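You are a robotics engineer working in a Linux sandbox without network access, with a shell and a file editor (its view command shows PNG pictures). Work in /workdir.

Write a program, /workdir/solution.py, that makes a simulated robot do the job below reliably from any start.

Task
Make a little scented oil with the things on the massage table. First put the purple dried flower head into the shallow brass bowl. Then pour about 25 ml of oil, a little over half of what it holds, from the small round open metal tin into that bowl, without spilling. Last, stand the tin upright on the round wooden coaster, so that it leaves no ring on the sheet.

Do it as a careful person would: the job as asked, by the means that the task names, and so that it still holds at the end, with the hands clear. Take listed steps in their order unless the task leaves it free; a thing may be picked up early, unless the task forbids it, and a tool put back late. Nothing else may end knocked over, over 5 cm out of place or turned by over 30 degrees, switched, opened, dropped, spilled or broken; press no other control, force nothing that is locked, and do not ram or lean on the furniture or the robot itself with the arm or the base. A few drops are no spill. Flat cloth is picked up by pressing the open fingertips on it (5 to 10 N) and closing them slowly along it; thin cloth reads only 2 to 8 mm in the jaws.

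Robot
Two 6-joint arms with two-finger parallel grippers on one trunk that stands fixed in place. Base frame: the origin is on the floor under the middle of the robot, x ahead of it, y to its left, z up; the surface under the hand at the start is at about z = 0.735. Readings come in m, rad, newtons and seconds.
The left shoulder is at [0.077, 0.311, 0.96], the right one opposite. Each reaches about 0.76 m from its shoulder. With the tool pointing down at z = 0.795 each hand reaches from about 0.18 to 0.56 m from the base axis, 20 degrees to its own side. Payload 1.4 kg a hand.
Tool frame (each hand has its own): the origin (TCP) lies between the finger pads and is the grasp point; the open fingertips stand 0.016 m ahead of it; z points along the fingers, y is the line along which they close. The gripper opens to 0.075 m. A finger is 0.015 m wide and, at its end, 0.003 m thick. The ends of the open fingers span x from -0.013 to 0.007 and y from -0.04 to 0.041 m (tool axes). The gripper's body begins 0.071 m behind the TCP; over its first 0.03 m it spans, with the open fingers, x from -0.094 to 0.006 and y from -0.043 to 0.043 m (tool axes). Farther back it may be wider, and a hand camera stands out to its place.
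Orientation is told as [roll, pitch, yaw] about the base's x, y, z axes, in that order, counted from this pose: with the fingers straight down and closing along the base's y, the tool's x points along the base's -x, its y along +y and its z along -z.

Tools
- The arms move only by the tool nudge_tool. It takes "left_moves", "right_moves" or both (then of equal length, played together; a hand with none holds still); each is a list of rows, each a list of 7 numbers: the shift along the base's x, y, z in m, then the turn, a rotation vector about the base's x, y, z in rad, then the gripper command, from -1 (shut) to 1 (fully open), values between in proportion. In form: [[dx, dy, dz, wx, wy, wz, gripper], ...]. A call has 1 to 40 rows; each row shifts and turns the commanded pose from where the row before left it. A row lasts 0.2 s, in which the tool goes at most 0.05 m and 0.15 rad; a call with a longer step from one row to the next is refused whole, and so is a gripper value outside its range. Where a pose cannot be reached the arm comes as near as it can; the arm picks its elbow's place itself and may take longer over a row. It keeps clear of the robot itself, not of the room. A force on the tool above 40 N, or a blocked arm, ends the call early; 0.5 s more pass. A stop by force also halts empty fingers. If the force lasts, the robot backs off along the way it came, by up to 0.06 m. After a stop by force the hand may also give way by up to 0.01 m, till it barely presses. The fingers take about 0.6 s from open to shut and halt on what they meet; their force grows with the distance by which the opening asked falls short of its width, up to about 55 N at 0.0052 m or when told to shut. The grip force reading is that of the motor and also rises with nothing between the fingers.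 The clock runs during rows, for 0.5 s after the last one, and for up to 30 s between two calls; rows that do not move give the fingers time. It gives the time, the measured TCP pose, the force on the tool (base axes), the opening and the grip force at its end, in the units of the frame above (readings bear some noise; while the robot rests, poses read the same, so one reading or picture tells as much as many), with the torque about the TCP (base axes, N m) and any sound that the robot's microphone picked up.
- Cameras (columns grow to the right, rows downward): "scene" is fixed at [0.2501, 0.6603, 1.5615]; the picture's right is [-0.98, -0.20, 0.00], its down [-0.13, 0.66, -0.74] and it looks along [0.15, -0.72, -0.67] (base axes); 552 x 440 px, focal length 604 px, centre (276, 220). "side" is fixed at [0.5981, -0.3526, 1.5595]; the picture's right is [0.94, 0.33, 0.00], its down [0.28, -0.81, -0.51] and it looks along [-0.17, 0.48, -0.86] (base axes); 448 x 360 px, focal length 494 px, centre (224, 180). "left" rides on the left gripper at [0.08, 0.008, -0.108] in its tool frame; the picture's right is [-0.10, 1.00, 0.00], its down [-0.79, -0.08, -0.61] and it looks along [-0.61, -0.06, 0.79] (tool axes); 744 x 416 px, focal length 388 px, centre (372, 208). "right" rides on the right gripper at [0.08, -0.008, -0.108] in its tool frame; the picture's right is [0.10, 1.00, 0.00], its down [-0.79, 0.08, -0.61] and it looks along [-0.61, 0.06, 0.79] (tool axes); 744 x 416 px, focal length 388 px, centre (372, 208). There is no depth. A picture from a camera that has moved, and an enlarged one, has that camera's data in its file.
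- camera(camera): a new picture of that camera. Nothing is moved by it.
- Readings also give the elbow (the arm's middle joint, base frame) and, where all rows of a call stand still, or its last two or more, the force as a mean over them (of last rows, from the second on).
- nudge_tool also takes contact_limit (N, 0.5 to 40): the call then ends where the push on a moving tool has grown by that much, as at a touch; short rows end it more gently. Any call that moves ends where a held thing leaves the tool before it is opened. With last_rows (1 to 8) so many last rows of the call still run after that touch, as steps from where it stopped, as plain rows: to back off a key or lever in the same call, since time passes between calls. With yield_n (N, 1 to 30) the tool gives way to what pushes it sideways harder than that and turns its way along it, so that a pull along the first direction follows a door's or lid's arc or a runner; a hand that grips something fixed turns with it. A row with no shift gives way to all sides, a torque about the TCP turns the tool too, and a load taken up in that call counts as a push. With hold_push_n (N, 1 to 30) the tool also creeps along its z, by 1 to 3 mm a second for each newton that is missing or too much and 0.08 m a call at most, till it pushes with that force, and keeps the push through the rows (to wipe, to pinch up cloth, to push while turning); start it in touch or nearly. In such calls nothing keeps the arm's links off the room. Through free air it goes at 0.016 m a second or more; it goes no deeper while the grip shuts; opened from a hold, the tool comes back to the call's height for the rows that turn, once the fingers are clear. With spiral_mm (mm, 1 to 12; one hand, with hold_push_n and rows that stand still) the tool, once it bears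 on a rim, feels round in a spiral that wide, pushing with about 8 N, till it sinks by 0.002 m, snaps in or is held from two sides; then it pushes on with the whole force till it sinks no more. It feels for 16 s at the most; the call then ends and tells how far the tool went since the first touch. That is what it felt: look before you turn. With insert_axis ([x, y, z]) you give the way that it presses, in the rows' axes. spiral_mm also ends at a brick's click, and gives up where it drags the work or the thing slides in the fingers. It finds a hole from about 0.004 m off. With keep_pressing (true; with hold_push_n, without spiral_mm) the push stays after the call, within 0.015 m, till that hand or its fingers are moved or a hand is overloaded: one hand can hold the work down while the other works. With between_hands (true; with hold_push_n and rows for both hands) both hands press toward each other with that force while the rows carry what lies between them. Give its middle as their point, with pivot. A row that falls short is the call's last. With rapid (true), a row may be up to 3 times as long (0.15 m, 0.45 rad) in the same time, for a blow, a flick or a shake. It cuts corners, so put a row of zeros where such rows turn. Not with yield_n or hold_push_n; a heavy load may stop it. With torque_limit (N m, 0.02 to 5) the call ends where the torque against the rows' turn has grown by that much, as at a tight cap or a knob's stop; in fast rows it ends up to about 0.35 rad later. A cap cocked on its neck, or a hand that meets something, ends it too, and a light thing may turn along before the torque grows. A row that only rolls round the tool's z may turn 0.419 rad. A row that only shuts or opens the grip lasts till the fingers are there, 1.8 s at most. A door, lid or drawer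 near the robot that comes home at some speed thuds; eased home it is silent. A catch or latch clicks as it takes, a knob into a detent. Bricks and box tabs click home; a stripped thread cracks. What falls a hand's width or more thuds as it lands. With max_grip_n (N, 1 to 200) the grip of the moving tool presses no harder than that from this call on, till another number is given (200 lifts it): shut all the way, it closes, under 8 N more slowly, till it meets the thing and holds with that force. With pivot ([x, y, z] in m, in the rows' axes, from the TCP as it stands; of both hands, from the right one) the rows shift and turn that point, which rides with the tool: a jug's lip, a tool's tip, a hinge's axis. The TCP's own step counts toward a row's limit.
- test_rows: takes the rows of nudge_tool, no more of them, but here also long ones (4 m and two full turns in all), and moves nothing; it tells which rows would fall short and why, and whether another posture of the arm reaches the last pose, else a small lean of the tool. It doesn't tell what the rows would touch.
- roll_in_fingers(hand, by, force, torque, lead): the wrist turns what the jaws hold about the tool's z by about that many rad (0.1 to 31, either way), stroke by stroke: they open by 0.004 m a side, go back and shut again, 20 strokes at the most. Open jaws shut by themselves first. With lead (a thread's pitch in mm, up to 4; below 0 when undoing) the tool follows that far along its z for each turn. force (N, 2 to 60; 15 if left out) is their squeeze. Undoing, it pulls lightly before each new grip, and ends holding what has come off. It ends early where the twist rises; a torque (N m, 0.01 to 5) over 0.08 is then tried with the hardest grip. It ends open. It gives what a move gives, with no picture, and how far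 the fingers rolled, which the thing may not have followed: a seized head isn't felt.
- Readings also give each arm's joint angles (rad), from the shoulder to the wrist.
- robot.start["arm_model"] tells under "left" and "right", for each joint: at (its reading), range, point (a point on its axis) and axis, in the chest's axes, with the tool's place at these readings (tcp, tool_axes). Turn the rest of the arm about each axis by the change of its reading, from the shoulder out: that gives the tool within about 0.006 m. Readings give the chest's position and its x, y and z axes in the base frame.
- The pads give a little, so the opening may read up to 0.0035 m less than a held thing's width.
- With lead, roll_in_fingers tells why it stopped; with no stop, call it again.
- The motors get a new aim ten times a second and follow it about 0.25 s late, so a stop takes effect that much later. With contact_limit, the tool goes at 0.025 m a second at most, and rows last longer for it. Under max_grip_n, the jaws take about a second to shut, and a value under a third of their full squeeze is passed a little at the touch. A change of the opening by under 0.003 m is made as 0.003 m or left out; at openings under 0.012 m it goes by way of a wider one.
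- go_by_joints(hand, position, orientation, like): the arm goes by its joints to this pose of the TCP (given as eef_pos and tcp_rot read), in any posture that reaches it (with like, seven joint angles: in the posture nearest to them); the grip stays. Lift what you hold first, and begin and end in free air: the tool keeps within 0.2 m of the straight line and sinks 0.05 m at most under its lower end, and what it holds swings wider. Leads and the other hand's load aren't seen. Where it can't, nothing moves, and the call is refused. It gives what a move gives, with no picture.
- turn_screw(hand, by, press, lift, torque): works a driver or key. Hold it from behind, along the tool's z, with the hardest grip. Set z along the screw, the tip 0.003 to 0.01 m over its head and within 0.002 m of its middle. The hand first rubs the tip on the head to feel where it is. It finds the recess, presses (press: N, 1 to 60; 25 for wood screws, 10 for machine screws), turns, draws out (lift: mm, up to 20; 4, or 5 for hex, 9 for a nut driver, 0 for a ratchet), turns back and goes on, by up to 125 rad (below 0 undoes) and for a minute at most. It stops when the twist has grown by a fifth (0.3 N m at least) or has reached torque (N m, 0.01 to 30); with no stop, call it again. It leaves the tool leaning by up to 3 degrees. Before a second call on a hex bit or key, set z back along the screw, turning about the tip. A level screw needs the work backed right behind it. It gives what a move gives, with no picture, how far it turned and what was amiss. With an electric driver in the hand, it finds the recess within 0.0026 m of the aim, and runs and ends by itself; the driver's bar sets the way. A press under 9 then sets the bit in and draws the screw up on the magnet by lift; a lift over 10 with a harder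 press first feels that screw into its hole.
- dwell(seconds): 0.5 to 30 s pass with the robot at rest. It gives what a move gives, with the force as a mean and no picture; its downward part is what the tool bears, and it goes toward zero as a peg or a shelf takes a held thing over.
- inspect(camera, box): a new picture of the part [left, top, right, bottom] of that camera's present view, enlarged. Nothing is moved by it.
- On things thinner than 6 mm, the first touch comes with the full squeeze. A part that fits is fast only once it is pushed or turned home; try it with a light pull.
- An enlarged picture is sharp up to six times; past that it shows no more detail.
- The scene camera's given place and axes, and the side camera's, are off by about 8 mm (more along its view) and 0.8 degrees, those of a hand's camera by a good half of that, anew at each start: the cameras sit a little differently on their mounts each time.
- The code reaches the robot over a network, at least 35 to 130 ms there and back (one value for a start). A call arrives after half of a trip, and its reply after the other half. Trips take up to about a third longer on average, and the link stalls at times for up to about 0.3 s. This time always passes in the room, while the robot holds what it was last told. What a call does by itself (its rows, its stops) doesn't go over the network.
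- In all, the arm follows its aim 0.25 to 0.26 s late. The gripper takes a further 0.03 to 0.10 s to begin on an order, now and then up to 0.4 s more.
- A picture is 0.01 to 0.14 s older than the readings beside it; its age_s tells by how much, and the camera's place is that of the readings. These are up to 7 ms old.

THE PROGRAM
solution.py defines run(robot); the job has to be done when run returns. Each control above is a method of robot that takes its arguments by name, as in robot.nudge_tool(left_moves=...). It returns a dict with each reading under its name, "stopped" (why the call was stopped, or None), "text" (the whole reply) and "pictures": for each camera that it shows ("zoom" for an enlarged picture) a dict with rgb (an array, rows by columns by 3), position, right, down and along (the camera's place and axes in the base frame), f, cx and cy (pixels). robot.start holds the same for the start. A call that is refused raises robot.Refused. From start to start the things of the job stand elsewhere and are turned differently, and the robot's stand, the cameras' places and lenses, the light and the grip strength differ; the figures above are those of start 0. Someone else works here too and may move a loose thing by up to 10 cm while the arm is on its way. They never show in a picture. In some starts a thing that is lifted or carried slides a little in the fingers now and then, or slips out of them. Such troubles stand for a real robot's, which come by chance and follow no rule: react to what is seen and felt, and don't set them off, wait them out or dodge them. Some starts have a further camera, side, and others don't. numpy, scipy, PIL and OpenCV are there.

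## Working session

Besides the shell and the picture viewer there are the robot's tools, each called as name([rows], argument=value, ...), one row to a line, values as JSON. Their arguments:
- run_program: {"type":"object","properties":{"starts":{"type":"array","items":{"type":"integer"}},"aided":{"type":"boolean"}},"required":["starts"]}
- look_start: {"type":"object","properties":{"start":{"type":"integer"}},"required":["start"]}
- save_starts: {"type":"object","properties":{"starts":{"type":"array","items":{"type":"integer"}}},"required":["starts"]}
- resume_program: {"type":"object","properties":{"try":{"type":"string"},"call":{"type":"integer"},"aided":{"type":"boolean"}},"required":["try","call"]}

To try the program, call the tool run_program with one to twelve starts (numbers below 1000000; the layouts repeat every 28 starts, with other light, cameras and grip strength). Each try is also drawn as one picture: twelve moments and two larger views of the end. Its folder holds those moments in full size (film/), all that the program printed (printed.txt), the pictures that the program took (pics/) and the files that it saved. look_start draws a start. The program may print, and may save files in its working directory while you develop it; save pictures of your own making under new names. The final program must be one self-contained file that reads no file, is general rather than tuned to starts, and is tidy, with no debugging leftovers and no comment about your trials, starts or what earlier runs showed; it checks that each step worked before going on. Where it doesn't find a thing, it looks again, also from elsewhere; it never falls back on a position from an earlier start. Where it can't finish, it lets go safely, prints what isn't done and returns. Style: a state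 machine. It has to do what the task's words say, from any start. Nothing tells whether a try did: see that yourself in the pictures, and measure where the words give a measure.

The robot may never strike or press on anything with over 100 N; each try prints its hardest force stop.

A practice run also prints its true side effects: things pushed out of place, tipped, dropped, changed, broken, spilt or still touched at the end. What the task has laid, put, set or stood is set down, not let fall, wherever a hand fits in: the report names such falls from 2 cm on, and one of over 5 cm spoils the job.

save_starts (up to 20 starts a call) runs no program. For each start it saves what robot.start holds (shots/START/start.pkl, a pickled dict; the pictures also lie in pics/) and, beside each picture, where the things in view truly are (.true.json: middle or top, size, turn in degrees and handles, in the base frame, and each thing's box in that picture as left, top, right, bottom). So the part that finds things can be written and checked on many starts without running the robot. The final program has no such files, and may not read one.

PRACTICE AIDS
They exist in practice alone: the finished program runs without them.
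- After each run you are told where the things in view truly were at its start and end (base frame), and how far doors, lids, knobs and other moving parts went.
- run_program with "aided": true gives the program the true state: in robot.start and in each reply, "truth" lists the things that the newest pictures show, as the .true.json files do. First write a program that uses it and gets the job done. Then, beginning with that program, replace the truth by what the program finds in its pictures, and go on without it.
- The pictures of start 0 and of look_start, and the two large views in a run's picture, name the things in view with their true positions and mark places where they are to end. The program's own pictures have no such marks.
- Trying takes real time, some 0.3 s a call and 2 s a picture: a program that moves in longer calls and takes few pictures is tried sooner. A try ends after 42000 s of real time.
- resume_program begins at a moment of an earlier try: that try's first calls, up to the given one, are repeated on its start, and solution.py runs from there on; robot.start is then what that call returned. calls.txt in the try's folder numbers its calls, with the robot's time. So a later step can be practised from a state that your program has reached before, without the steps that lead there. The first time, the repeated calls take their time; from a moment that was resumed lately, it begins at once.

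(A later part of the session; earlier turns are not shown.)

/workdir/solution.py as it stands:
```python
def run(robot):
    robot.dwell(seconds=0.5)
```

```bash
cd /workdir && for r in 011 012 013 014 015 016 017 018 019 020 021 022 023 024 025 028 029 030 031 032 033 034 035 036 037 038; do d=$(ls -d runs/${r}_*); echo "#### $d $(grep -E '^(F|D|ROWS)=' $d/solution.py | tr '\n' ' ') $(wc -l < $d/solution.py)"; head -c 1300 $d/printed.txt; echo; done
```

```text
#### runs/011_start10  2
0.0189 1.4

#### runs/012_start10  2
0.0181 4.9

#### runs/013_start10  7
0.048 0.1
0.038 48.0 0.038 0.1 None
0.034 49.1 0.034 0.1 None
0.03 50.1 0.03 0.0 None
0.026 51.6 0.0262 0.1 None
0.0225 53.2 0.0224 1.4 stopped in row 2 (left hand): the held thing left the tool; the commanded pose is now the measured one
0.0225 54.2 0.0224 1.8 None
0.0224 1.2 None

#### runs/014_start10  6
0 49.4 0.0228 3.2 None
0 50.5 0.0229 3.0 None
0 51.7 0.0229 3.4 None
0 53.0 0.0229 3.6 None
0.0229 3.5 None

#### runs/015_start10 F=2.5  10
speed 1 3.3 0.03
speed 1.5 3.4 0.032
speed 2.5 3.4 0.0301
speed 4 3.4 0.0319
2.0/23.6/2.7 1.9/21.9/5.2 1.8/22.1/4.8 2.0/23.8/2.3 2.0/24.2/2.0 2.5/21.6/6.1 2.2/21.9/5.2 2.0/22.1/4.8 2.0/22.2/4.4 2.0/22.3/4.1 2.0/22.4/4.9 2.2/24.0/2.0 2.2/23.8/2.9 2.2/24.2/1.5 2.2/21.2/3.9 2.5/22.0/2.8 2.3/22.6/2.3 2.4/22.8/1.8 2.9/18.3/18.2 2.6/20.0/1.9 3.2/17.3/3.8 2.6/17.6/5.9 2.4/18.6/3.1 2.8/19.2/2.1 2.8/19.6/1.8 3.3/16.3/13.9 2.8/17.0/6.3 3.0/17.3/4.7 3.4/16.5/4.3 3.0/18.5/2.4 3.0/18.8/1.7 3.6/15.8/2.9 3.0/16.5/4.9 3.2/17.4/3.5 3.2/17.4/3.3 3.1/17.9/2.5 3.0/17.6/3.1 3.2/18.1/2.0 3.2/17.7/2.9 3.2/18.1/1.8

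#### runs/016_start10 F=1.0  10
speed 1 3.4 0.03
speed 1.5 3.4 0.032
speed 2.5 3.4 0.0301
speed 4 3.4 0.0319
2.6/18.5/9.6 2.0/22.6/1.0 2.0/22.7/0.8 2.5/18.1/11.6 2.2/21.0/0.7 2.2/21.2/0.9 2.1/20.5/1.6 2.2/20.8/1.1 2.7/18.6/4.5 2.2/20.0/2.3 2.2/20.5/1.1 2.5/20.7/1.8 2.8/21.0/1.1 2.2/21.2/0.8 2.4/21.3/1.0 2.4/21.5/0.1 3.0/17.0/1.7 2.9/16.6/14.9 2.6/19.7/1.8 2.6/20.0/1.4 2.5/19.4/2.3 2.6/20.6/0.8 2.8/19.2/2.5 3.3/16.5/5.7 2.6/19.1/2.2 2.8/19.4/1.8 2.6/19.7/1.1 2.8/19.1/1.5 2.7/20.4/0.6 3.4/18.3/2.2 3.3/19.8/1.1 3.4/15.8/5.2 3.0/19.4/1.0 3.0/18.7/2.0 3.3/16.4/4.1 3.0/19.0/1.2 3.7/15.5/5.3 3.2/18.1/1.7 3.2/18.5/1.4 3.2/18.0/1.7

#### runs/017_start10  7
27.0/26.9/0.0 26.6/26.9/0.2 26.2/26.1/0.4 25.8/26.0/0.0 25.4/25.0/0.0 25.0/25.0/0.0 24.6/25.0/0.0 24.2/24.0/0.6 23.8/24.1/0.2 23.4/23.2/0.8 23.0/22.7/0.1 22.6/22.7/0.0 22.2/21.7/0.0 21.8/21.7/0.1 21.4/21.7/0.0 21.0/20.9/0.4

#### runs/018_start10  10
26.1/0.5 25.3/1.6 | 22.2/4.4 22.2/4.7
26.4/0.5 25.5/1.3 | 22.3/4.6 22.3/4.2
26.4/0.7 25.6/1.1 | 22.1/4.7 22.1/4.4
26.2/1.4 | 18.4/17.9 18.5/6.2
26.5/0.1 25.5/0.0 25.5/0.0 24.5/0.0 24.5/0.1 23.5/0.0 23.5/0.0 22.6/0.7 23.3/0.0 21.5/1.4! | 17.6/6.2 17.6/6.3
26.6/0.1 25.6/0.1 25.6/0.1 24.6/0.1 24.6/0.0 23.6/0.0 23.6/0.1 22.6/0.0 22.6/0.1 21.7/0.8 | 19.6/2.1 19.6/2.0
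26.6/0.0 25.5/0.1 25.5/0.1 24.5/0.1 24.5/0.1 23.5/0.1 23.5/0.0 22.6/0.0 22.6/0.0 21.6/0.2 22.3/0.0 20.5/1.1! | 15.9/15.1 16.6/6.2
26.6/0.1 25.6/0.2 25.6/0.1 24.6/0.1 24.6/0.0 23.6/0.1 23.6/0.1 22.6/0.0 22.6/0.1 21.6/0.1 21.6/0.0 20.8/0.7 19.9/0.5 19.9/0.1 18.9/0.1 18.9/0.0 | 16.5/0.7 16.2/3.5
26.2/0.0 26.2/0.0 25.2/0.0 25.2/0.0 24.2/0.0 24.2/0.0 23.2/0.0 23.2/0.1 22.2/0.1 22.2/0.0 21.2/0.1 21.2/0.0 20.2/0.1 20.2/0.1 19.2/0.0 19.2/0.0 | 14.2/4.7 14.9/5.7
25.9/0.0 25.9/0.1 24.9/0.1 24.9/0.0 23.9/0.0 23.9/0.1 22.9/0.1 22.9/0.1 21.9/0.1 21.9/0.1 20.9/0.0 20.9/0.0 19.9/0.1 19.9/0.1 18.9/0.0 18.9/0.2 | 14.5/6.5 14.9/5.6
26.8/0.1 25.9/0.0 24.8/0.1 24.8/0.0 23.8/0.0 23.8/0.1 23.8/0.1 22.8/0.1 21.8/0.1 21.8/0.0 20.8/0.1 20.8/0.0 20.8/0.0 19.8/0.0 18.8/0.1 18.8/0.0 | 12.3/23.8 13.1/6.4
26.1/0.0 26.1/0.0 25.1/0.1 25.1/0.1 24.1/0.1 24.1/0.1 23.1/0.0 23.1/0.2 22.1/0.0 22.1/0.0 21.1/0.0 21.1/0.0 20.1/0.0 20.1/0.0 19.1/0.0 19.1/0.0 | 11
#### runs/019_start10 F=3  12
32.0/0.1 28.1/0.1 25.2/0.5! 21.5/6.4! | 33.4/0.2 30.4/0.1 27.4/0.1 23.8/1.6
33.8/0.1 29.8/0.1 26.8/0.1 24.4/1.3 | 34.4/0.1 30.4/0.1 26.5/0.8 22.6/3.7!
34.7/0.0 31.6/0.0 27.6/0.1 24.9/1.2! | 34.9/0.1 31.9/0.1 27.9/0.0 24.2/1.7
35.2/0.1 32.2/0.1 28.2/0.1 25.4/0.8! 20.9/6.2! | 35.9/0.0 32.9/0.1 29.9/0.0 25.9/0.1 21.9/0.1 19.0/1.8!
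36.1/0.0 32.1/0.1 28.1/0.0 24.1/0.2 21.2/0.3 17.9/0.5! 15.7/2.7 | 32.7/0.0 29.7/0.0 26.7/0.2 23.6/0.0 20.7/0.1 16.9/1.0 15.2/3.1
33.2/0.0 29.1/0.0 25.2/0.1 22.2/0.0 19.2/0.1 16.5/1.5! | 33.5/0.0 29.5/0.0 25.5/0.1 21.5/0.1 17.7/0.7 14.4/5.7!
34.4/0.1 31.4/0.1 27.4/0.0 23.4/0.2 19.4/0.1 16.7/1.4! | 34.7/0.1 31.7/0.1 28.7/0.1 24.8/0.1 20.7/0.1 16.9/1.3
34.9/0.0 31.9/0.1 27.9/0.1 24.9/0.1 20.9/0.0 17.0/0.8 14.2/1.0! 11.9/2.1 | 34.9/0.0 31.9/0.1 28.9/0.1 24.9/0.1 21.9/0.0 18.9/0.0 14.9/0.0 11.6/2.8
35.5/0.0 32.4/0.1 28.5/0.0 24.5/0.0 21.5/0.1 17.5/0.0 14.5/0.1 11.9/2.3 | 35.9/0.1 32.9/0.0 29.9/0.1 25.9/0.0 21.9/0.1 17.9/0.1 14.9/0.1 12.2/1.3!
33.2/0.1 29.1/0.0 26.2/0.0 22.2/0.0 18.1/0.0 14.2/0.1 14.1/0.0! 11.6/2.5 | 33.5/0.1 30.6/0.0 27.6/0.0 23.6/0.0 19.6/0.1 15.6/0.0 12.0/1.8
34.0/0.1 30.0/0.0 26.9/0.1 23.0/0.1 20.0/0.0 15.9/0.0 13.1/0.0 11.1/3.1! | 34.2/0.1 31.2/0.0 27.2/0.1 23.2/0.0 19.2/0.1 15.2/0.0 12.4/1.5!
34.4/0.1 31.4/0.1 28.4/0.0 24.4/0.0 20.4/0.0 16
#### runs/020_start10  10
3 0.6 72.1 0.0(0.7) 3.1(1.3) 0.0(0.8) 0.0(0.8) 0.0(0.8) 0.0(0.8)
3 1.2 72.1 3.1(0.8) 0.1(1.3) 0.0(0.8) 3.0(0.8) 0.0(0.8) 3.0(0.8)
3 2 71.8 3.0(1.3) 0.0(0.8) 3.0(1.3) 3.0(1.3) 0.0(0.8) 3.0(1.3)
3 3.05 71.8 4.0(1.3) 3.0(1.4) 3.0(0.8) 1.0(1.3) 4.0(0.8) 3.0(0.9)
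3 3.3 71.8 4.0(0.8) 4.0(0.8) 1.0(1.3) 4.0(0.8) 4.0(0.8) 3.0(1.3)
3 3.7 71.8 4.0(1.3) 3.0(1.3) 3.0(1.3) 6.0(1.1) 4.0(1.3) 1.0(1.3)
3 4.3 71.8 5.9(1.0) 1.7(1.0) 6.0(1.0) 4.0(1.3) 3.0(1.2) 6.0(1.3)
3 6.2 72.2 6.0(1.0) 7.0(1.0) 7.0(0.8) 4.0(0.8) 9.0(1.2) 5.8(0.8)
12 0.6 72.4 0.0(0.8) 0.0(0.8) 0.0(0.8) 3.0(1.5) 0.0(0.8) 0.0(0.8)
12 1.2 69.4 0.0(0.8) 0.0(0.8) 0.0(0.7) 3.0(1.3) 0.0(0.8) 0.0(0.8)
12 2 72.4 0.0(0.8) 3.0(1.0) 3.0(1.3) 3.0(1.4) 0.0(0.7) 3.0(1.3)
12 3.05 72.4 3.0(1.3) 3.0(1.3) 3.0(1.3) 3.0(1.3) 3.0(0.8) 2.9(1.3)
12 3.3 72.4 3.0(1.4) 3.0(1.0) 3.0(1.2) 3.0(1.0) 3.0(0.9) 6.0(1.3)
12 3.7 72.4 3.0(0.8) 6.0(1.5) 3.0(1.3) 3.0(1.3) 4.3(1.3) 3.1(1.3)
12 4.3 72.1 3.0(0.8) 5.8(1.0) 3.1(1.0) 3.0(0.8) 6.0(0.8) 6.0(1.5)
12 6.2 72.2 5.9(1.0) 6.0(0.8) 6.0(1.0) 5.7(1.0) 5.6(1.0) 5.9(0.8)
200 0.6 72.1 0.0(0.8) 0.0(0.8) 0.0(0.8) 0.0(0.8) 3.0(1.3) 0.0(0.8)
200 1.2 72.1 0.0(0.8) 0.0(0.8) 4.0(0.8) 0.0(0.8) 3.0(1.3) 0.0(0.8)
200 2 72.1 0.0(0.8) 4.0(1.0) 3.0(1.3) 0.0(0.8) 3.0(1.3) 3.0(1.3)
200 3.05 72.1 3.0(0.8) 3.0(1.0) 3.0(0.8) 3.0(0.8) 3.0(1
#### runs/021_start10 F=3 D=.0018  14
28.3/0.0 24.8/1.6 | 26.9/0.0 23.4/2.7 | 27.9/0.1 24.5/1.4 | 23.9/0.1! 20.5/1.1 | 23.8/0.0 21.0/0.1 | 24.2/0.1 23.5/0.1 | 23.5/0.1 20.2/1.7 | 
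#### runs/022_start10 F=12 D=.003  14
26.0/0.0 22.7/0.1 18.5/4.2! | 
#### runs/023_start10 F=3 D=.0022  14
32.0/0.2 28.1/0.1 25.2/1.5 | 32.2/0.1 29.1/0.0 26.3/1.1 | 25.5/0.6 23.4/0.1 20.6/1.1 | 26.6/0.0 23.6/0.1 20.0/2.2 | 
#### runs/024_start10  12
Traceback (most recent call last):
  File "solution.py", line 11, in run
    for i in range(4): o.append(f(robot.camera(camera='side')))
                                ~^^^^^^^^^^^^^^^^^^^^^^^^^^^^^
  File "solution.py", line 6, in <lambda>
    f=lambda r:f"{r['time']-t:.2f}:{r[H+'_grip_width']*1e3:.1f}/{r[H+'_grip_force']}"
                  ~^^^^^^^^
KeyError: 'time'

#### runs/025_start10  12
1 [5.40:0.1/0.0] 6.50:0.1/0.0 7.60:0.1/0.0 8.70:0.1/0.0 [9.40:0.1/0.1] 10.50:0.1/0.1 11.60:0.1/0.1 12.70:0.1/0.0 [13.50:0.1/0.0] 14.60:0.1/0.1 15.70:0.1/0.1 16.70:0.1/0.2
4 [5.20:0.3/0.1] 6.30:0.3/0.1 7.40:0.3/0.1 8.50:0.3/0.0 [9.20:0.3/0.0] 10.30:0.3/0.0 11.40:0.3/0.1 12.50:0.3/0.0 [13.30:0.3/0.0] 14.40:0.3/0.0 15.50:0.3/0.0 16.60:0.3/0.1
7.5 [5.40:0.0/0.1] 6.50:0.0/0.0 7.60:0.0/0.1 8.70:0.0/0.0 [9.50:0.0/0.1] 10.60:0.0/0.1 11.70:0.0/0.0 12.80:0.0/0.1 [13.50:0.0/0.0] 14.60:0.0/0.0 15.70:0.0/0.0 16.80:0.0/0.1
12 [5.60:0.0/0.2] 6.70:0.0/0.0 7.70:0.0/0.0 8.90:0.0/0.1 [9.60:0.0/0.1] 10.70:0.0/0.0 11.80:0.0/0.0 12.90:0.0/0.1 [13.70:0.0/0.0] 14.70:0.0/0.1 15.80:0.0/0.0 16.90:0.0/0.0
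200 [1.40:0.0/39.0] 2.50:0.0/39.3 3.60:0.0/38.3 4.60:0.0/38.6 [5.40:0.0/38.7] 6.50:0.0/38.9 7.60:0.0/38.3 8.70:0.0/38.6 [9.50:0.0/38.9] 10.60:0.0/38.5 11.70:0.0/38.6 12.70:0.0/38.8

#### runs/028_start11 F=3  9
22.5/18.4 23.4/3.1 23.2/3.2 23.1/3.8 22.3/4.9 21.6/6.1 23.9/2.0 21.6/6.2 23.9/2.5 22.1/5.0 23.9/2.2 23.7/2.9 23.9/2.1 21.6/7.0 21.8/5.8 22.1/5.5 23.1/3.2 23.0/3.5 23.7/3.2 23.4/2.3 23.2/3.2 21.6/6.7 21.8/5.3 20.7/19.6

#### runs/029_start11 F=2 ROWS=1  11
36.0/0.0 1.40 24.4/1.9 24.4/2.2 24.4/1.9 | 36.4/0.0 1.50 24.6/1.4 24.6/1.5 24.6/1.6 | 35.7/0.0 1.40 22.7/5.0 22.5/4.4 22.5/4.2
36.5/0.0 1.50 24.9/1.2 24.9/1.6 24.9/1.2 | 37.0/0.1 1.40 23.9/9.6 22.1/5.1 22.1/5.0 | 37.1/0.1 1.40 23.0/8.1 22.3/4.9 22.3/5.1
38.4/0.0 1.70 23.8/2.6 23.9/1.7 23.9/2.6 | 37.8/0.1 1.40 23.5/2.8 23.5/3.1 23.5/2.1 | 37.5/0.0 2.30 22.0/5.7 22.0/5.0 22.0/5.7
36.0/0.1 1.60 24.4/1.5 24.4/2.0 24.4/1.3 | 36.3/0.0 1.60 24.6/1.2 24.6/1.4 24.6/1.2 | 35.6/0.0 1.40 23.9/2.4 23.9/2.7 23.9/2.2
37.0/0.1 1.40 22.8/8.5 22.1/5.2 22.1/5.0 | 37.1/0.1 1.50 22.1/5.1 22.3/4.7 22.3/4.8 | 37.2/0.0 1.40 22.8/6.9 22.3/4.7 22.3/4.6
38.4/0.1 1.70 23.8/2.4 23.9/2.0 23.9/2.1 | 37.9/0.1 1.70 23.5/2.9 23.5/2.3 23.5/2.6 | 38.5/0.1 1.60 23.9/1.7 24.1/2.0 23.9/2.1
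36.0/0.1 1.50 24.4/1.7 24.4/1.1 24.4/1.7 | 36.3/0.0 1.40 24.6/1.2 24.6/2.0 24.6/0.7 | 35.6/0.0 1.50 24.1/2.0 24.1/1.9 24.1/2.0
37.1/0.1 1.60 24.4/1.7 24.4/2.1 24.4/2.0 | 37.4/0.0 1.60 22.3/4.7 22.3/4.6 22.3/4.0 | 37.2/0.1 1.50 22.4/5.6 22.3/4.1 22.3/4.4
38.4/0.1 1.60 23.9/2.1 23.9/1.7 23.9/2.1 | 37.9/0.0 1.80 23.5/2.5 23.5/2.7 23.5/2.3 | 37.5/0.1 1.60 22.5/6.0 22.4/4.1 22.4/4.4
36.4/0.0 1.60 24.6/2.1 24.6/1.7 24.6/1.2 | 35.6/0.0 1.40 22.5/4.2 22.5/3.8 22.5/4.3 | 36.5/0.0 2.20 21.6/6.0 21.7/6.0 21.7/6.1
36.7/0.1 1.60 23.9/2.0 23.9/1.
#### runs/030_start10 F=2 ROWS=1  10
36.0 1.5 24.3/1.1 24.4/1.0 | 36.4 1.6 23.9/2.3 23.9/2.0 | 35.9 1.6 24.3/1.4 24.3/1.9 | 37.3 1.6 23.2/8.0 22.4/4.7
37.4 1.7 23.5/9.1 22.4/4.3 | 37.4 1.6 23.8/10.4 22.4/3.6 | 38.4 1.6 23.9/1.7 24.0/1.6 | 38.0 1.4 23.8/2.9 23.6/2.2
37.7 1.6 22.9/5.4 22.6/4.5 | 35.6 1.5 24.0/1.7 24.0/1.7 | 36.0 1.8 24.4/1.6 24.4/1.7 | 36.4 2.3 20.8/0.1 16.9/12.2
36.9 1.8 18.1/5.7 17.8/4.1 | 36.9 1.9 19.2/1.9 19.2/2.0 | 37.2 2.0 18.7/2.1 18.8/2.2 | 37.8 2.5 16.5/13.2 17.0/6.4
38.0 2.0 18.8/11.6 17.3/5.5 | 38.3 1.8 18.5/8.8 17.5/4.9 | 35.5 1.8 19.7/1.2 16.1/15.1 | 36.3 2.0 18.9/2.1 18.9/1.5
35.9 2.0 18.5/2.6 18.6/2.8 | 36.6 2.2 18.9/1.5 19.0/1.9 | 37.0 2.0 19.2/1.4 19.2/1.6 | 37.3 2.0 19.5/0.7 15.9/4.6
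38.3 2.0 17.8/5.9 17.4/4.7 | 38.4 1.9 18.1/6.8 17.4/4.4 | 38.4 2.2 18.3/2.8 18.3/2.6 | 36.3 1.8 17.8/6.0 17.4/5.0
36.4 1.9 18.8/1.9 18.8/1.9 | 35.7 2.3 16.9/7.4 16.9/5.2 | 37.0 2.0 19.2/1.3 19.2/1.5 | 37.3 1.8 19.6/1.0 16.6/5.4
36.7 2.2 19.1/1.3 19.1/1.7 | 38.1 2.0 17.5/6.1 17.2/5.1 | 38.2 1.8 18.3/8.3 17.3/4.3 | 38.3 2.1 19.5/1.2 16.4/18.4

#### runs/031_start12 F=2 ROWS=1  10
36.0 1.7 21.3/6.0 20.8/4.5 | 35.8 2.1 19.6/4.4 19.6/4.9 | 35.7 1.5 21.5/8.9 20.4/3.4 | 37.4 1.8 20.7/12.1 19.3/5.1
37.4 1.6 21.1/9.1 19.3/4.7 | 37.4 1.9 21.7/1.1 21.7/1.3 | 37.6 1.7 21.6/9.4 19.6/4.4 | 37.6 1.8 20.8/11.4 19.5/4.6
38.5 1.7 21.1/7.8 20.3/3.9 | 36.2 1.6 21.5/1.0 21.5/2.2 | 36.4 1.9 21.7/1.3 21.7/1.5 | 35.7 1.7 21.1/1.6 21.1/1.9
37.2 1.8 19.9/7.8 19.3/5.3 | 37.2 1.7 21.5/11.5 19.2/4.9 | 37.2 1.8 19.9/8.8 19.2/5.0 | 38.2 1.7 20.8/8.2 19.9/3.9
37.9 1.6 20.4/7.9 19.6/3.8 | 37.6 1.8 19.9/5.4 19.5/4.7 | 35.5 1.7 21.0/1.9 21.0/1.9 | 36.0 1.7 21.3/1.9 21.3/1.7
36.3 1.8 21.6/1.1 21.6/1.6 | 36.6 1.9 21.7/1.4 17.8/5.7 | 36.9 1.9 18.9/5.6 18.7/3.8 | 36.7 1.8 18.7/5.1 18.4/4.4
37.5 1.8 19.9/1.3 19.9/2.1 | 37.9 2.1 20.3/1.4 20.3/1.8 | 38.2 1.9 19.9/2.2 19.8/2.4 | 35.8 1.6 21.0/0.8 16.2/1.1
35.7 2.0 17.8/2.2 18.0/1.5 | 36.0 1.9 18.1/1.2 18.1/1.5 | 37.2 2.1 18.4/0.8 14.5/4.0 | 36.7 2.0 16.3/2.4 16.3/2.8
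37.4 2.5 16.6/1.8 16.6/2.3 | 37.6 2.3 16.9/1.6 16.9/1.8 | 37.9 2.2 17.3/1.2 17.3/1.4 | 38.2 2.0 17.4/0.8 13.5/9.2

#### runs/032_start10 F=12  13
7.5 8 8.3(1.0) 7.0(1.1) 8.8(1.0) 9.0(1.7) 8.9(1.0) 7.0(1.0) 8.9(1.0) 7.0(1.2)
7.5 8.5 6.9(1.2) 6.9(1.2) 9.1(1.1) 7.1(1.1) 7.1(1.2) 7.0(1.5) 8.6(1.2) 9.0(1.4)
7.5 9 9.0(1.2) 8.9(0.9) 8.3(1.0) 9.0(1.2) 8.2(1.0) 9.0(1.2) 8.6(1.2) 10.1(1.2)
7.5 9.5 8.9(1.4) 10.0(1.2) 9.0(1.4) 8.9(1.2) 8.9(1.0) 10.0(1.4) 9.0(1.2) 9.0(1.2)
7.5 11.5 11.6(1.3) 11.9(1.4) 11.4(1.2) 11.2(1.2) 12.0(1.2) 10.0(1.4) 11.8(1.6) 12.0(1.2)
7.5 12 12.0(1.6) 13.0(1.3) 13.0(1.4) 11.3(1.3) 11.9(1.2) 13.0(1.4) 11.6(1.2) 12.0(1.4)
12 8 5.7>8.7(1.0) 8.3(1.0) 5.9>8.9(1.0) 8.3>8.9(1.2) 9.1(1.2) 8.9(1.3) 8.4>8.9(1.1) 8.7(1.6)
12 8.5 9.0(1.7) 9.0(1.7) 8.8(1.0) 6.0>9.0(1.0) 8.2(1.0) 8.9(1.0) 8.9(1.7) 9.0(1.7)
12 9 9.0(1.0) 8.7(1.0) 9.0(0.9) 8.9(1.0) 9.1(0.9) 9.1(1.2) 8.9(1.0) 8.9(1.2)
12 9.5 9.0(1.0) 8.3(1.2) 8.9(1.0) 9.0(1.0) 8.8(1.2) 8.9(1.0) 8.9(1.2) 8.3(1.2)
12 11.5 9.0>12.0(1.2) 11.3(1.4) 11.3(1.2) 11.4(1.4) 11.2(1.2) 9.0>12.0(1.1) 11.7(1.2) 9.0>12.0(1.2)
12 12 11.9(1.4) 12.0(1.4) 11.3(1.2) 12.0(1.4) 12.0(1.2) 11.6(1.2) 12.0(1.4) 12.0(1.2)
200 8 7.9(0.9) 7.9(1.0) 8.1(1.0) 8.1(0.9) 8.1(1.0) 8.0(1.0) 8.0(1.0) 8.0(1.0)
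200 8.5 8.9(1.1) 8.9(0.8) 8.1(1.0) 8.1(1.0) 8.1(1.0) 9.0(1.1) 9.0(0.8) 9.0(1.0)
200 9 8.9(1.0) 8.9(1.0) 9.1(1.0) 9.1(0.8) 9.1(1.0) 9.0(1.0) 9.0(0.8) 9.0(0.9)
200 9.5 9.9(1.0) 9.9(1.0) 9.1(1.0) 9.1(1.0) 9.1(0.9
#### runs/033_start10 F=12  16
25.0(1.2)23.9/2.3>23.8/2.4 | 25.8(1.0)24.3/4.2>23.9/2.6
25.8(1.1)24.2/3.8>23.9/2.8 | 24.1(1.2)24.1/0.1>24.1/0.1 22.1(1.9)20.7/2.9!>20.7/3.1
24.9(1.0)25.0/0.1>25.0/0.1 23.0(1.1)21.3/2.0>21.3/1.8 | 23.4(1.0)20.9/33.5>22.8/0.0 20.8(1.2)19.1/2.9>18.9/2.6
21.1(1.0)21.2/0.3>21.3/0.5 19.3(1.5)18.5/3.2!>18.6/2.8 | 22.4(1.2)22.7/0.0>22.7/0.0 20.7(1.0)19.2/4.9>18.8/3.3
21.9(1.0)22.0/0.1>22.0/0.1 20.0(1.5)18.5/2.8!>18.6/3.2 | 20.8(1.8)20.5/0.0>20.5/0.2 18.5(1.0)17.4/5.4>16.8/3.6

#### runs/034_start10 F=3.5  16
26.0(1.2)25.2/0.7>25.2/1.1 25.2(1.1)24.5/1.0>24.5/1.7 | 26.6(1.2)26.7/0.7>26.7/0.7 24.7(1.9)24.2/2.2!>24.1/1.7
25.4(0.9)25.6/1.3>25.6/0.5 24.5(1.4)24.1/1.3!>24.1/2.2 | 27.2(1.0)27.5/0.2>27.5/0.0 25.5(1.4)24.8/2.0>24.8/1.4
26.0(1.0)26.2/0.4>26.2/0.6 25.2(1.2)24.5/1.7>24.5/2.0 | 25.0(1.2)25.2/0.6>25.2/1.2 24.2(1.4)23.9/2.3>23.9/1.7
24.3(1.2)23.5/1.2>23.5/1.0 23.4(1.2)22.9/1.7>22.9/2.0 | 23.4(1.2)22.8/2.3>22.8/1.2 22.8(1.2)23.1/1.5>23.1/1.5
25.1(1.2)24.3/1.3>24.3/1.1 23.3(1.4)22.9/1.5>22.8/1.4 | 23.9(1.2)24.1/0.4>24.1/0.9 23.1(1.2)22.6/2.2>22.6/1.6
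23.7(1.2)23.9/0.7>23.9/0.3 22.9(1.2)22.4/2.5>22.4/2.0 | 24.4(1.0)24.8/1.0>24.6/0.6 23.6(1.2)22.9/1.6>22.9/1.8
24.5(1.2)23.8/0.7>23.8/0.7 23.8(1.2)23.1/1.3>23.1/1.9 | 25.1(1.2)25.2/0.0>25.2/0.3 24.2(1.2)23.4/1.6>23.4/1.3
23.0(1.0)23.4/1.4>23.3/1.2 22.4(1.2)22.7/2.1>22.7/1.7 | 23.4(1.2)22.8/2.1>22.8/1.2 21.8(1.5)21.7/3.0!>21.7/2.8
24.8(1.2)24.0/0.5>24.0/1.2 24.0(1.2)23.3/1.4>23.2/1.6 | 24.4(1.2)23.6/1.6>23.6/1.1 23.6(1.2)22.9/1.7>22.9/1.7
24.1(1.2)23.3/0.9>23.3/0.5 22.4(1.5)22.1/2.2!>22.2/2.6 | 23.6(1.2)22.9/1.9>22.9/1.2 22.9(1.1)22.4/2.6>22.4/2.6
25.4(1.2)24.5/1.0>24.5/1.2 23.4(1.2)22.9/1.6>22.8/1.4 | 24.9(1.4)24.1/1.0>24.1/0.8 24.1(1.1)23.4/1.4>23.3/1.3
24.7(1.2)23.8/0.7>23.8/0.7 23.9(1.2)23.2/1.6>23.1/1.6 | 25.5(1.0)25.5/0.2>25.5/0.0 24.
#### runs/035_start10 F=3.5  15
0: w25.0 g25.0(1.1)24.3/1.6>24.4/1.7 | 3: w25.6 g24.4(1.9)24.1/1.6!>24.0/1.8 | 4: w25.3 g23.0(1.4)22.1/4.6!>22.2/4.6 | 5: w25.4 g21.2(1.7)21.3/7.2>19.5/8.3 | 6: w25.5 g23.4(1.6)22.9/1.4!>22.9/1.5 | 7: w25.0 g21.9(1.9)18.4/27.7!>22.2/0.1 | 9: w24.0 g21.2(1.2)20.5/0.6>20.5/0.9 | 10: w23.1 g19.5(1.2)18.9/2.0>18.9/2.1 | 12: w22.1 g19.1(1.4)18.7/2.8!>18.7/2.8 | 13: w21.7 g20.7(1.2)20.0/1.3>20.0/0.9 | 14: w21.4 g19.1(0.9)19.7/1.6>19.5/0.2 | 15: w20.9 g17.5(1.2)16.7/0.3>16.6/0.9 | 16: w19.8 g18.6(1.2)17.6/0.0>17.6/0.0 | 17: w19.1 g16.6(1.0)16.5/10.7>16.4/0.1 | 
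#### runs/036_start12 F=3.5  15
0: w25.0 g25.0(1.2)24.1/0.6>24.1/1.2 | 1: w25.0 g23.3(1.9)22.6/1.7!>22.6/1.6 | 3: w23.0 g21.7(1.5)21.5/1.7!>21.5/1.6 | 4: w22.7 g20.4(1.5)19.3/4.3!>19.3/4.4 | 5: w22.6 g18.4(1.3)21.0/1.8>18.0/0.0 | 6: w21.3 g19.1(1.2)18.0/0.1>18.0/0.0 | 7: w20.3 g17.0(1.2)16.9/0.0>16.9/0.1 | 8: w19.3 g18.0(1.3)16.9/0.0>16.9/0.0 | 9: w18.6 g16.0(1.2)15.3/1.9>15.3/1.1 | 
#### runs/037_start10 F=3.5  21
{'name': 'dried flower head', 'centre': [0.303, 0.274, 0.745], 'size': [0.026, 0.024, 0.02], 'yaw': -115.0, 'tilt': 0, 'foot_top_z': [0.735, 0.755]}
26.0>25.2/0.4 24.2(2.0)!>24.0/2.2 -115.0 | 26.0>26.2/0.3 24.2!>24.0/2.1 -116.0 | 26.0>26.1/0.6 25.1>24.4/1.7 -119.0 | 24.8>24.1/2.2 -119.0
26.1>26.3/0.7 25.3>25.5/0.7 24.5(1.5)!>24.0/2.0 -120.0 | 26.0>26.1/0.8 -120.0 | 26.1>26.4/0.6 24.4>23.9/1.9 -124.0 | 25.9>25.0/1.0 -125.0
26.0>26.2/0.9 -125.0 | 26.2>26.2/0.3 25.2>24.4/0.9 -131.0 | 25.4>24.5/0.4 24.5>23.6/1.3 -132.0 | 24.8>24.0/0.9 -133.0
23.3>22.7/2.0 -134.0 | 24.7>24.8/0.6 23.8>23.9/0.6 22.9>22.4/2.3 -135.0 | 23.6>22.9/1.6 -135.0 | 23.9>23.2/1.6 -135.0
24.5>23.6/0.8 -135.0 | 23.1>23.4/0.8 -135.0 | 23.6>22.9/1.6 -135.0 | 23.9>24.1/1.0 -135.0
25.1>24.3/0.9 -135.0 | 24.3>23.5/1.0 -135.0 | 24.5>23.6/0.8 -135.0 | 23.8>23.1/1.2 -135.0
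25.1>24.3/0.9 -135.0 | 24.3>24.5/0.6 22.5!>22.2/2.0 -136.0 | 24.2>23.4/1.0 -135.0 | 24.5>23.6/0.7 23.7>23.0/1.5 -135.0
25.0>24.2/1.1 -135.0 | 25.2>24.3/0.8 -135.0 | {'name': 'dried flower head', 'centre': [0.302, 0.272, 0.745], 'size': [0.026, 0.024, 0.02], 'yaw': -135.0, 'tilt': 0, 'foot_top_z': [0.735, 0.755]}

#### runs/038_start12 F=3.5  21
{'name': 'dried flower head', 'centre': [0.332, 0.306, 0.745], 'size': [0.026, 0.024, 0.02], 'yaw': -114.0, 'tilt': 0, 'foot_top_z': [0.735, 0.755]}
25.9(1.5)>26.1/0.4 24.1>23.2/0.7 23.3>22.6/1.5 -128.0 | 24.6>23.7/0.7 22.6(2.0)!>22.1/1.7 -127.0 | 25.0>24.3/0.9 -127.0 | 24.3>23.4/0.9 -127.0
24.4>23.6/1.0 -126.0 | 24.6>23.7/0.9 -126.0 | 24.8>23.8/0.9 -126.0 | 22.9>22.3/1.9 -127.0
23.5>23.6/0.6 22.6!>22.1/2.0 -127.0 | 24.3(1.5)>24.4/0.9 -126.0 | 24.4>24.4/0.9 -126.0 | 24.4>23.7/1.1 -126.0
24.8>24.8/0.4 23.9>22.9/1.4 -126.0 | 24.1(1.5)>23.2/0.9 -126.0 | 24.3>23.4/0.9 -126.0 | 24.4>24.6/0.6 22.6(1.5)!>22.1/1.8 -126.0
25.0>24.1/0.9 -126.0 | 23.3!>23.2/0.8 -126.0 | 23.3>23.4/0.8 -126.0 | 23.5>22.8/1.5 -126.0
23.9>22.9/0.7 22.9>22.3/1.6 -126.0 | 24.3>23.4/0.9 -126.0 | 24.4>23.6/0.6 23.5>23.6/0.9 -126.0 | 24.6>23.7/0.4 23.7>22.9/1.0 -126.0
24.9>24.0/0.7 24.0>23.2/0.9 -126.0 | 24.4>24.4/0.5 22.5(1.5)>22.1/2.0 -126.0 | 22.9>23.1/1.1 -126.0 | 23.1>23.2/0.9 -126.0
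25.2>24.3/0.3 23.3>22.6/1.5 -126.0 | 23.9>22.9/1.2 -126.0 | {'name': 'dried flower head', 'centre': [0.33, 0.305, 0.745], 'size': [0.026, 0.024, 0.02], 'yaw': -126.0, 'tilt': 0, 'foot_top_z': [0.735, 0.755]}
```

```bash
cd /workdir && for r in 013 017 018 020 033 035; do d=$(ls -d runs/${r}_*); echo "#### $d"; cat $d/solution.py | cut -c1-230; done; cat runs/020*/printed.txt | tail -9; cat runs/032*/printed.txt | tail -7
```

```text
#### runs/013_start10
def run(robot):
    def go(w,n=2,**k):
        r=robot.nudge_tool(left_moves=[[0]*6+[2*w/.075-1]]*n,**k);print(w,round(r['time'],1),r["left_grip_width"],r["left_grip_force"],r['stopped'])
    print(robot.start["left_grip_width"], robot.start["left_grip_force"])
    for w in (.038,.034,.030,.026,.0225,.0225): go(w)
    r=robot.nudge_tool(left_moves=[[0,0,.004,0,0,0,2*w/.075-1]]*15);print(r["left_grip_width"],r["left_grip_force"],r['stopped'])
    robot.camera(camera='left')
#### runs/017_start10
def run(robot):
    def go(ws,**k):
        return robot.nudge_tool(left_moves=[[0]*6+[2*w/.075-1] for w in ws],**k)
    o=[];w=.027
    for i in range(16):
        r=go([w+.004,w+.004,w,w,w]);o.append(f"{w*1e3:.1f}/{r['left_grip_width']*1e3:.1f}/{r['left_grip_force']}{'!' if r['stopped'] else ''}");w-=.0004
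    print(*o)
#### runs/018_start10
def run(robot):
    def go(ws,**k):
        return robot.nudge_tool(left_moves=[[0]*6+[2*w/.075-1] for w in ws],**k)
    f=lambda r:f"{r['left_grip_width']*1e3:.1f}/{r['left_grip_force']}{'!' if r['stopped'] else ''}"
    for j in range(16):
        o=[];w=.026+.00003*j
        for i in range(16):
            r=go([w+.004,w+.004,w,w,w],max_grip_n=200);o.append(f(r));w-=.0005
            if r['left_grip_force']>.7: break
        print(*o,'|',*[f(go([0,0,0],max_grip_n=2.5)) for _ in range(2)])
#### runs/020_start10
H='left'
def run(robot):
    def go(ws,**k):
        return robot.nudge_tool(**{H+'_moves':[[0]*6+[2*w/.075-1] for w in ws]},**k)
    for F in (3,12,200):
        for d in (.6,1.2,2,3.05,3.3,3.7,4.3,6.2):
            w=.072;r=go([w,w],max_grip_n=200);o=[f"{r[H+'_grip_width']*1e3:.1f}"]
            for i in range(6):
                w-=d/1e3;t=r['time'];p=r[H+'_grip_width'];r=go([w],max_grip_n=F);o.append(f"{(p-r[H+'_grip_width'])*1e3:.1f}({r['time']-t:.1f})")
            print(F,d,*o)
#### runs/033_start10
F=12
def run(robot):
    H=min(('left','right'),key=lambda h:robot.start[h+'_eef_pos'][2])
    def go(w,n=1,**k):
        return robot.nudge_tool(**{H+'_moves':[[0]*6+[2*w/.075-1]]*n},**k)
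    W=lambda r:r[H+'_grip_width']
    f=lambda r:f"{r[H+'_grip_width']*1e3:.1f}/{r[H+'_grip_force']}{'!' if r['stopped'] else ''}"
    for i in range(24):
        goal=.025+.00037*(i%6);o=[]
        for j in range(5):
            go(goal+.009,2,max_grip_n=200);a=robot.dwell(seconds=.5);r=go(W(a)-.0092,max_grip_n=F);s=robot.dwell(seconds=.5)
            o.append(f"{W(a)*1e3-9:.1f}({r['time']-a['time']:.1f}){f(r)}>{f(s)}")
            if s[H+'_grip_force']>1.2: break
            goal=W(s)-.0018
        print(*o[-2:],end=' | ' if i%2==0 else '\n')
        if W(s)<.0185: break
#### runs/035_start10
F=3.5
def run(robot):
    H=min(('left','right'),key=lambda h:robot.start[h+'_eef_pos'][2])
    def go(w,n=1,**k):
        return robot.nudge_tool(**{H+'_moves':[[0]*6+[2*w/.075-1]]*n},**k)
    W=lambda r:r[H+'_grip_width']
    f=lambda r:f"{r[H+'_grip_width']*1e3:.1f}/{r[H+'_grip_force']}{'!' if r['stopped'] else ''}"
    width=.025;first=None
    for i in range(90):
        goal=width-.0005-(.00137*i)%.0035
        a=go(goal+.009,2,max_grip_n=200);r=go(W(a)-.009,max_grip_n=F);s=robot.dwell(seconds=.5)
        new=W(s)+s[H+'_grip_force']/1350
        if r['time']-a['time']>1.45 or r['stopped'] or abs(new-width)>.001 or i%10==0: print(f"{i}: w{width*1e3:.1f} g{W(a)*1e3-9:.1f}({r['time']-a['time']:.1f}){f(r)}>{f(s)}",end=' | ')
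        width+=(new-width)*(.3 if i>3 else 1 if s[H+'_grip_force']>.3 else 1.5)
        if width<.0185: break
12 6.2 72.2 5.9(1.0) 6.0(0.8) 6.0(1.0) 5.7(1.0) 5.6(1.0) 5.9(0.8)
200 0.6 72.1 0.0(0.8) 0.0(0.8) 0.0(0.8) 0.0(0.8) 3.0(1.3) 0.0(0.8)
200 1.2 72.1 0.0(0.8) 0.0(0.8) 4.0(0.8) 0.0(0.8) 3.0(1.3) 0.0(0.8)
200 2 72.1 0.0(0.8) 4.0(1.0) 3.0(1.3) 0.0(0.8) 3.0(1.3) 3.0(1.3)
200 3.05 72.1 3.0(0.8) 3.0(1.0) 3.0(0.8) 3.0(0.8) 3.0(1.3) 3.0(1.3)
200 3.3 72.1 3.0(1.3) 4.0(1.3) 3.0(1.3) 3.0(1.3) 4.0(1.3) 3.0(1.4)
200 3.7 72.1 4.0(1.3) 4.0(1.3) 3.0(1.3) 4.0(1.3) 4.0(1.3) 3.1(1.4)
200 4.3 72.1 4.0(1.0) 5.0(0.8) 4.0(1.2) 4.0(1.1) 5.1(0.8) 3.9(0.8)
200 6.2 72.1 6.0(1.0) 7.0(1.0) 6.0(0.8) 6.0(0.8) 6.0(0.8) 6.0(0.8)
12 12 11.9(1.4) 12.0(1.4) 11.3(1.2) 12.0(1.4) 12.0(1.2) 11.6(1.2) 12.0(1.4) 12.0(1.2)
200 8 7.9(0.9) 7.9(1.0) 8.1(1.0) 8.1(0.9) 8.1(1.0) 8.0(1.0) 8.0(1.0) 8.0(1.0)
200 8.5 8.9(1.1) 8.9(0.8) 8.1(1.0) 8.1(1.0) 8.1(1.0) 9.0(1.1) 9.0(0.8) 9.0(1.0)
200 9 8.9(1.0) 8.9(1.0) 9.1(1.0) 9.1(0.8) 9.1(1.0) 9.0(1.0) 9.0(0.8) 9.0(0.9)
200 9.5 9.9(1.0) 9.9(1.0) 9.1(1.0) 9.1(1.0) 9.1(0.9) 10.0(0.8) 10.0(1.0) 10.0(1.1)
200 11.5 11.9(1.0) 11.9(1.0) 11.1(1.0) 11.1(1.0) 11.1(1.0) 12.0(1.0) 12.0(1.0) 12.0(1.0)
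200 12 11.9(1.0) 11.9(1.0) 12.2(1.0) 12.2(1.0) 12.2(1.0) 12.0(1.0) 12.0(1.0) 12.0(1.0)
```

```bash
cd /workdir && cat > exp9.py <<'E'
F=200;D=.009;N=70
def run(robot):
    H=min(('left','right'),key=lambda h:robot.start[h+'_eef_pos'][2])
    def go(w,n=1,**k):
        return robot.nudge_tool(**{H+'_moves':[[0]*6+[2*w/.075-1]]*n},**k)
    W=lambda r:r[H+'_grip_width']
    f=lambda r:f"{r[H+'_grip_width']*1e3:.1f}/{r[H+'_grip_force']}{'!' if r['stopped'] else ''}"
    width=.0262
    for i in range(N):
        goal=width-.0005-(.00137*i)%.0025
        a=go(goal+D,2,max_grip_n=200);r=go(W(a)-D,max_grip_n=F);s=robot.dwell(seconds=.5)
        new=W(s)+s[H+'_grip_force']/1350
        print(f"{(W(a)-D)*1e3:.1f}({r['time']-a['time']:.1f}){f(r)}>{f(s)}",end=' | ' if i%5<4 else '\n')
        width+=(new-width)*(.3 if i>3 else 1 if s[H+'_grip_force']>.3 else 1.5)
        if width<.0205: break
E
cp exp9.py solution.py
```

```text
(no output)
```

resume_program(try="045_start39", call=28)

```text
start 39: the program ran to its end; ended at 99 s after 45 calls; force stops 0; side effects: flower head broken; flower head is still touched; picture: runs/051_start39/film.png
truly, at the start (base frame, m): dried flower head middle [0.296, 0.093, 0.745], turned 135.0 degrees; singing bowl middle [0.323, -0.093, 0.761], turned 89.0 degrees; empty balm tin middle [0.243, -0.27, 0.748], turned 38.0 degrees; wooden coaster middle [0.537, -0.095, 0.744], turned -59.0 degrees; knee bolster middle [0.45, 0.7, 0.85]; howlite stone middle [0.368, 0.15, 0.746], turned 0.0 degrees; neck pillow middle [0.26, 0.76, 0.841]
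truly, at the end (base frame, m): dried flower head middle [0.293, 0.094, 0.745], turned 120.0 degrees; singing bowl middle [0.323, -0.093, 0.761], turned 89.0 degrees; empty balm tin middle [0.243, -0.27, 0.748], turned 38.0 degrees; wooden coaster middle [0.537, -0.095, 0.744], turned -59.0 degrees; howlite stone middle [0.368, 0.15, 0.746], turned 0.0 degrees; neck pillow middle [0.26, 0.76, 0.841]; knee bolster middle [0.45, 0.7, 0.85]
26.0(1.0)26.0/0.5>26.0/0.7 | 25.0(1.7)25.0/0.0>25.0/0.0 | 23.0(1.0)23.2/0.5>23.2/0.5 | 21.0(1.5)19.8/4.2!>19.8/3.2 | 20.8(1.0)19.2/3.2!>19.2/3.3
19.2(0.8)19.6/2.5>19.6/2.6 | 20.6(1.0)20.8/0.5>20.8/1.0 | 18.8(1.0)19.2/2.9>19.2/3.2 | 20.2(1.0)18.8/3.1!>19.0/2.9 | 19.0(1.0)19.4/2.5>19.4/2.3
19.4(0.9)19.8/2.5>19.8/2.3 | 20.8(1.0)20.6/0.0!>20.6/0.0 | 19.6(1.2)19.6/0.4>19.6/0.7 | 19.8(0.8)19.8/0.5>19.8/0.2 | 18.8(1.0)18.8/0.7>18.8/0.8
```

```bash
cd /workdir && sed -e 's/def go(w,n=1,\*\*k):/def go(w,n=1,dz=0,**k):/' -e 's/\[\[0\]\*6+\[2\*w/[[0,0,dz,0,0,0]+[2*w/' -e 's/go(goal+D,2,max_grip_n=200)/go(goal+D,2,-.00015,max_grip_n=200)/' -e 's/go(W(a)-D,max_grip_n=F)/go(W(a)-D,1,.0003,max_grip_n=F)/' exp9.py > exp10.py; cp exp10.py solution.py; cat solution.py
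```

```text
F=200;D=.009;N=70
def run(robot):
    H=min(('left','right'),key=lambda h:robot.start[h+'_eef_pos'][2])
    def go(w,n=1,dz=0,**k):
        return robot.nudge_tool(**{H+'_moves':[[0,0,dz,0,0,0]+[2*w/.075-1]]*n},**k)
    W=lambda r:r[H+'_grip_width']
    f=lambda r:f"{r[H+'_grip_width']*1e3:.1f}/{r[H+'_grip_force']}{'!' if r['stopped'] else ''}"
    width=.0262
    for i in range(N):
        goal=width-.0005-(.00137*i)%.0025
        a=go(goal+D,2,-.00015,max_grip_n=200);r=go(W(a)-D,1,.0003,max_grip_n=F);s=robot.dwell(seconds=.5)
        new=W(s)+s[H+'_grip_force']/1350
        print(f"{(W(a)-D)*1e3:.1f}({r['time']-a['time']:.1f}){f(r)}>{f(s)}",end=' | ' if i%5<4 else '\n')
        width+=(new-width)*(.3 if i>3 else 1 if s[H+'_grip_force']>.3 else 1.5)
        if width<.0205: break
```

resume_program(try="045_start39", call=28)

```text
start 39: the program ran to its end; ended at 109 s after 54 calls; force stops 0; side effects: flower head broken; picture: runs/052_start39/film.png
truly, at the start (base frame, m): dried flower head middle [0.296, 0.093, 0.745], turned 135.0 degrees; singing bowl middle [0.323, -0.093, 0.761], turned 89.0 degrees; empty balm tin middle [0.243, -0.27, 0.748], turned 38.0 degrees; wooden coaster middle [0.537, -0.095, 0.744], turned -59.0 degrees; knee bolster middle [0.45, 0.7, 0.85]; howlite stone middle [0.368, 0.15, 0.746], turned 0.0 degrees; neck pillow middle [0.26, 0.76, 0.841]
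truly, at the end (base frame, m): dried flower head middle [0.294, 0.093, 0.745], turned 129.0 degrees; singing bowl middle [0.323, -0.093, 0.761], turned 89.0 degrees; empty balm tin middle [0.243, -0.27, 0.748], turned 38.0 degrees; wooden coaster middle [0.537, -0.095, 0.744], turned -59.0 degrees; howlite stone middle [0.368, 0.15, 0.746], turned 0.0 degrees; neck pillow middle [0.26, 0.76, 0.841]; knee bolster middle [0.45, 0.7, 0.85]
26.0(1.0)26.0/0.5>26.0/0.3 | 24.2(1.7)24.4/1.9!>24.4/1.6 | 24.4(0.8)24.6/1.1>24.6/1.8 | 23.6(0.8)24.0/1.5>24.0/2.3 | 25.0(1.0)25.2/0.8>25.2/1.2
23.2(1.0)23.6/2.6>23.6/2.3 | 24.6(0.9)24.8/1.4>24.8/1.5 | 22.8(1.8)23.6/0.0!>22.6/0.0 | 23.8(0.8)23.6/0.0>23.6/0.2 | 21.8(1.0)21.8/0.5>21.8/0.3
21.8(0.8)21.8/0.2>21.8/0.1 | 22.8(1.0)22.8/0.0>22.8/0.1 | 20.8(0.9)20.8/0.4>20.8/0.3 | 21.8(1.0)21.8/0.0>21.8/0.0 | 19.8(1.0)19.8/0.1!>19.8/0.1
20.8(0.9)20.8/0.0>20.8/0.0 | 18.8(0.9)18.8/0.7>18.8/0.6 | 19.8(1.0)19.8/0.1>19.8/0.1 |
```

```bash
cd /workdir && cat > exp11.py <<'E'
F=200;D=.009;N=50
def run(robot):
    H=min(('left','right'),key=lambda h:robot.start[h+'_eef_pos'][2]);O='left' if H=='right' else 'right'
    def go(w,n=1,dz=0,**k):
        return robot.nudge_tool(**{H+'_moves':[[0]*6+[2*w/.075-1]]*n,O+'_moves':[[0,0,dz,0,0,0,1]]*n},**k)
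    W=lambda r:r[H+'_grip_width']
    f=lambda r:f"{r[H+'_grip_width']*1e3:.1f}/{r[H+'_grip_force']}{'!' if r['stopped'] else ''}"
    width=.0262
    for i in range(N):
        goal=width-.0005-(.00137*i)%.0025
        go(goal+D,2,-.005,max_grip_n=200);a=robot.dwell(seconds=.5);r=go(W(a)-D,1,.01,max_grip_n=F);s=robot.dwell(seconds=.5)
        new=W(s)+s[H+'_grip_force']/1350
        print(f"{(W(a)-D)*1e3:.1f}({r['time']-a['time']:.1f}){f(r)}>{f(s)}",end=' | ' if i%5<4 else '\n')
        width+=(new-width)*(.3 if i>3 else 1 if s[H+'_grip_force']>.3 else 1.5)
        if width<.0205: break
E
cp exp11.py solution.py
```

```text
(no output)
```

resume_program(try="045_start39", call=28)

```text
start 39: the program ran to its end; ended at 156 s after 100 calls; force stops 0; side effects: flower head broken; picture: runs/053_start39/film.png
truly, at the start (base frame, m): dried flower head middle [0.296, 0.093, 0.745], turned 135.0 degrees; singing bowl middle [0.323, -0.093, 0.761], turned 89.0 degrees; empty balm tin middle [0.243, -0.27, 0.748], turned 38.0 degrees; wooden coaster middle [0.537, -0.095, 0.744], turned -59.0 degrees; knee bolster middle [0.45, 0.7, 0.85]; howlite stone middle [0.368, 0.15, 0.746], turned 0.0 degrees; neck pillow middle [0.26, 0.76, 0.841]
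truly, at the end (base frame, m): dried flower head middle [0.292, 0.091, 0.745], turned 116.0 degrees; singing bowl middle [0.323, -0.093, 0.761], turned 89.0 degrees; empty balm tin middle [0.243, -0.27, 0.748], turned 38.0 degrees; wooden coaster middle [0.537, -0.095, 0.744], turned -59.0 degrees; howlite stone middle [0.368, 0.15, 0.746], turned 0.0 degrees; neck pillow middle [0.26, 0.76, 0.841]; knee bolster middle [0.45, 0.7, 0.85]
26.0(1.2)26.0/0.6>26.0/0.6 | 24.2(1.2)24.4/1.5!>24.4/1.8 | 25.4(0.8)25.6/0.5>25.6/0.5 | 23.4(1.0)22.4/4.4!>22.4/4.1 | 24.6(0.8)24.6/0.5>24.6/1.0
22.6(0.8)21.8/7.7>21.6/6.2 | 24.6(1.3)24.8/1.2>24.8/1.3 | 22.8(0.8)23.2/2.8>22.6/0.0 | 23.8(1.3)23.6/0.1>23.6/0.1 | 21.8(1.3)21.8/0.6>21.8/0.5
21.8(1.3)21.8/0.1>21.8/0.4 | 22.8(1.2)22.8/0.1>22.8/0.1 | 20.8(1.3)20.8/1.2>20.8/0.3 | 21.8(1.2)21.8/0.2>21.8/0.2 | 19.8(1.0)18.6/3.0!>18.6/3.6
20.6(0.8)20.8/0.7>20.8/0.1 | 19.8(0.8)20.0/1.5>20.0/1.3 | 20.0(1.3)20.2/0.6>20.2/1.1 | 18.2(1.2)18.6/2.9>18.6/3.3 | 19.8(0.8)19.8/1.6>19.8/1.1
17.8(0.8)17.2/8.4>17.0/6.8 | 20.0(1.3)20.0/0.5>20.0/0.6 | 20.2(1.2)20.4/1.1>20.2/0.4 | 19.2(1.2)19.6/1.4>19.6/0.8 | 19.4(1.1)16.4/5.3!>19.8/0.1
```

```bash
cd /workdir && cat > exp12.py <<'E'
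F=200;D=.009;N=60;E=.00035
def run(robot):
    H=min(('left','right'),key=lambda h:robot.start[h+'_eef_pos'][2])
    def go(w,n=1,**k):
        return robot.nudge_tool(**{H+'_moves':[[0]*6+[2*w/.075-1]]*n},**k)
    W=lambda r:r[H+'_grip_width']
    f=lambda r:f"{r[H+'_grip_width']*1e3:.1f}/{r[H+'_grip_force']}{'!' if r['stopped'] else ''}"
    width=.0262
    for i in range(N):
        goal=width-.0005-(.00137*i)%.0025
        a=go(goal+D,2,max_grip_n=200);r=go(W(a)-D+E,max_grip_n=F);s=robot.dwell(seconds=1)
        new=W(s)+s[H+'_grip_force']/1350
        print(f"{(W(a)-D)*1e3:.1f}({r['time']-a['time']:.1f}){f(r)}>{f(s)}",end=' | ' if i%5<4 else '\n')
        width+=(new-width)*(.3 if i>3 else 1 if s[H+'_grip_force']>.3 else 1.5)
        if width<.0205: break
E
cp exp12.py solution.py
```

```text
(no output)
```

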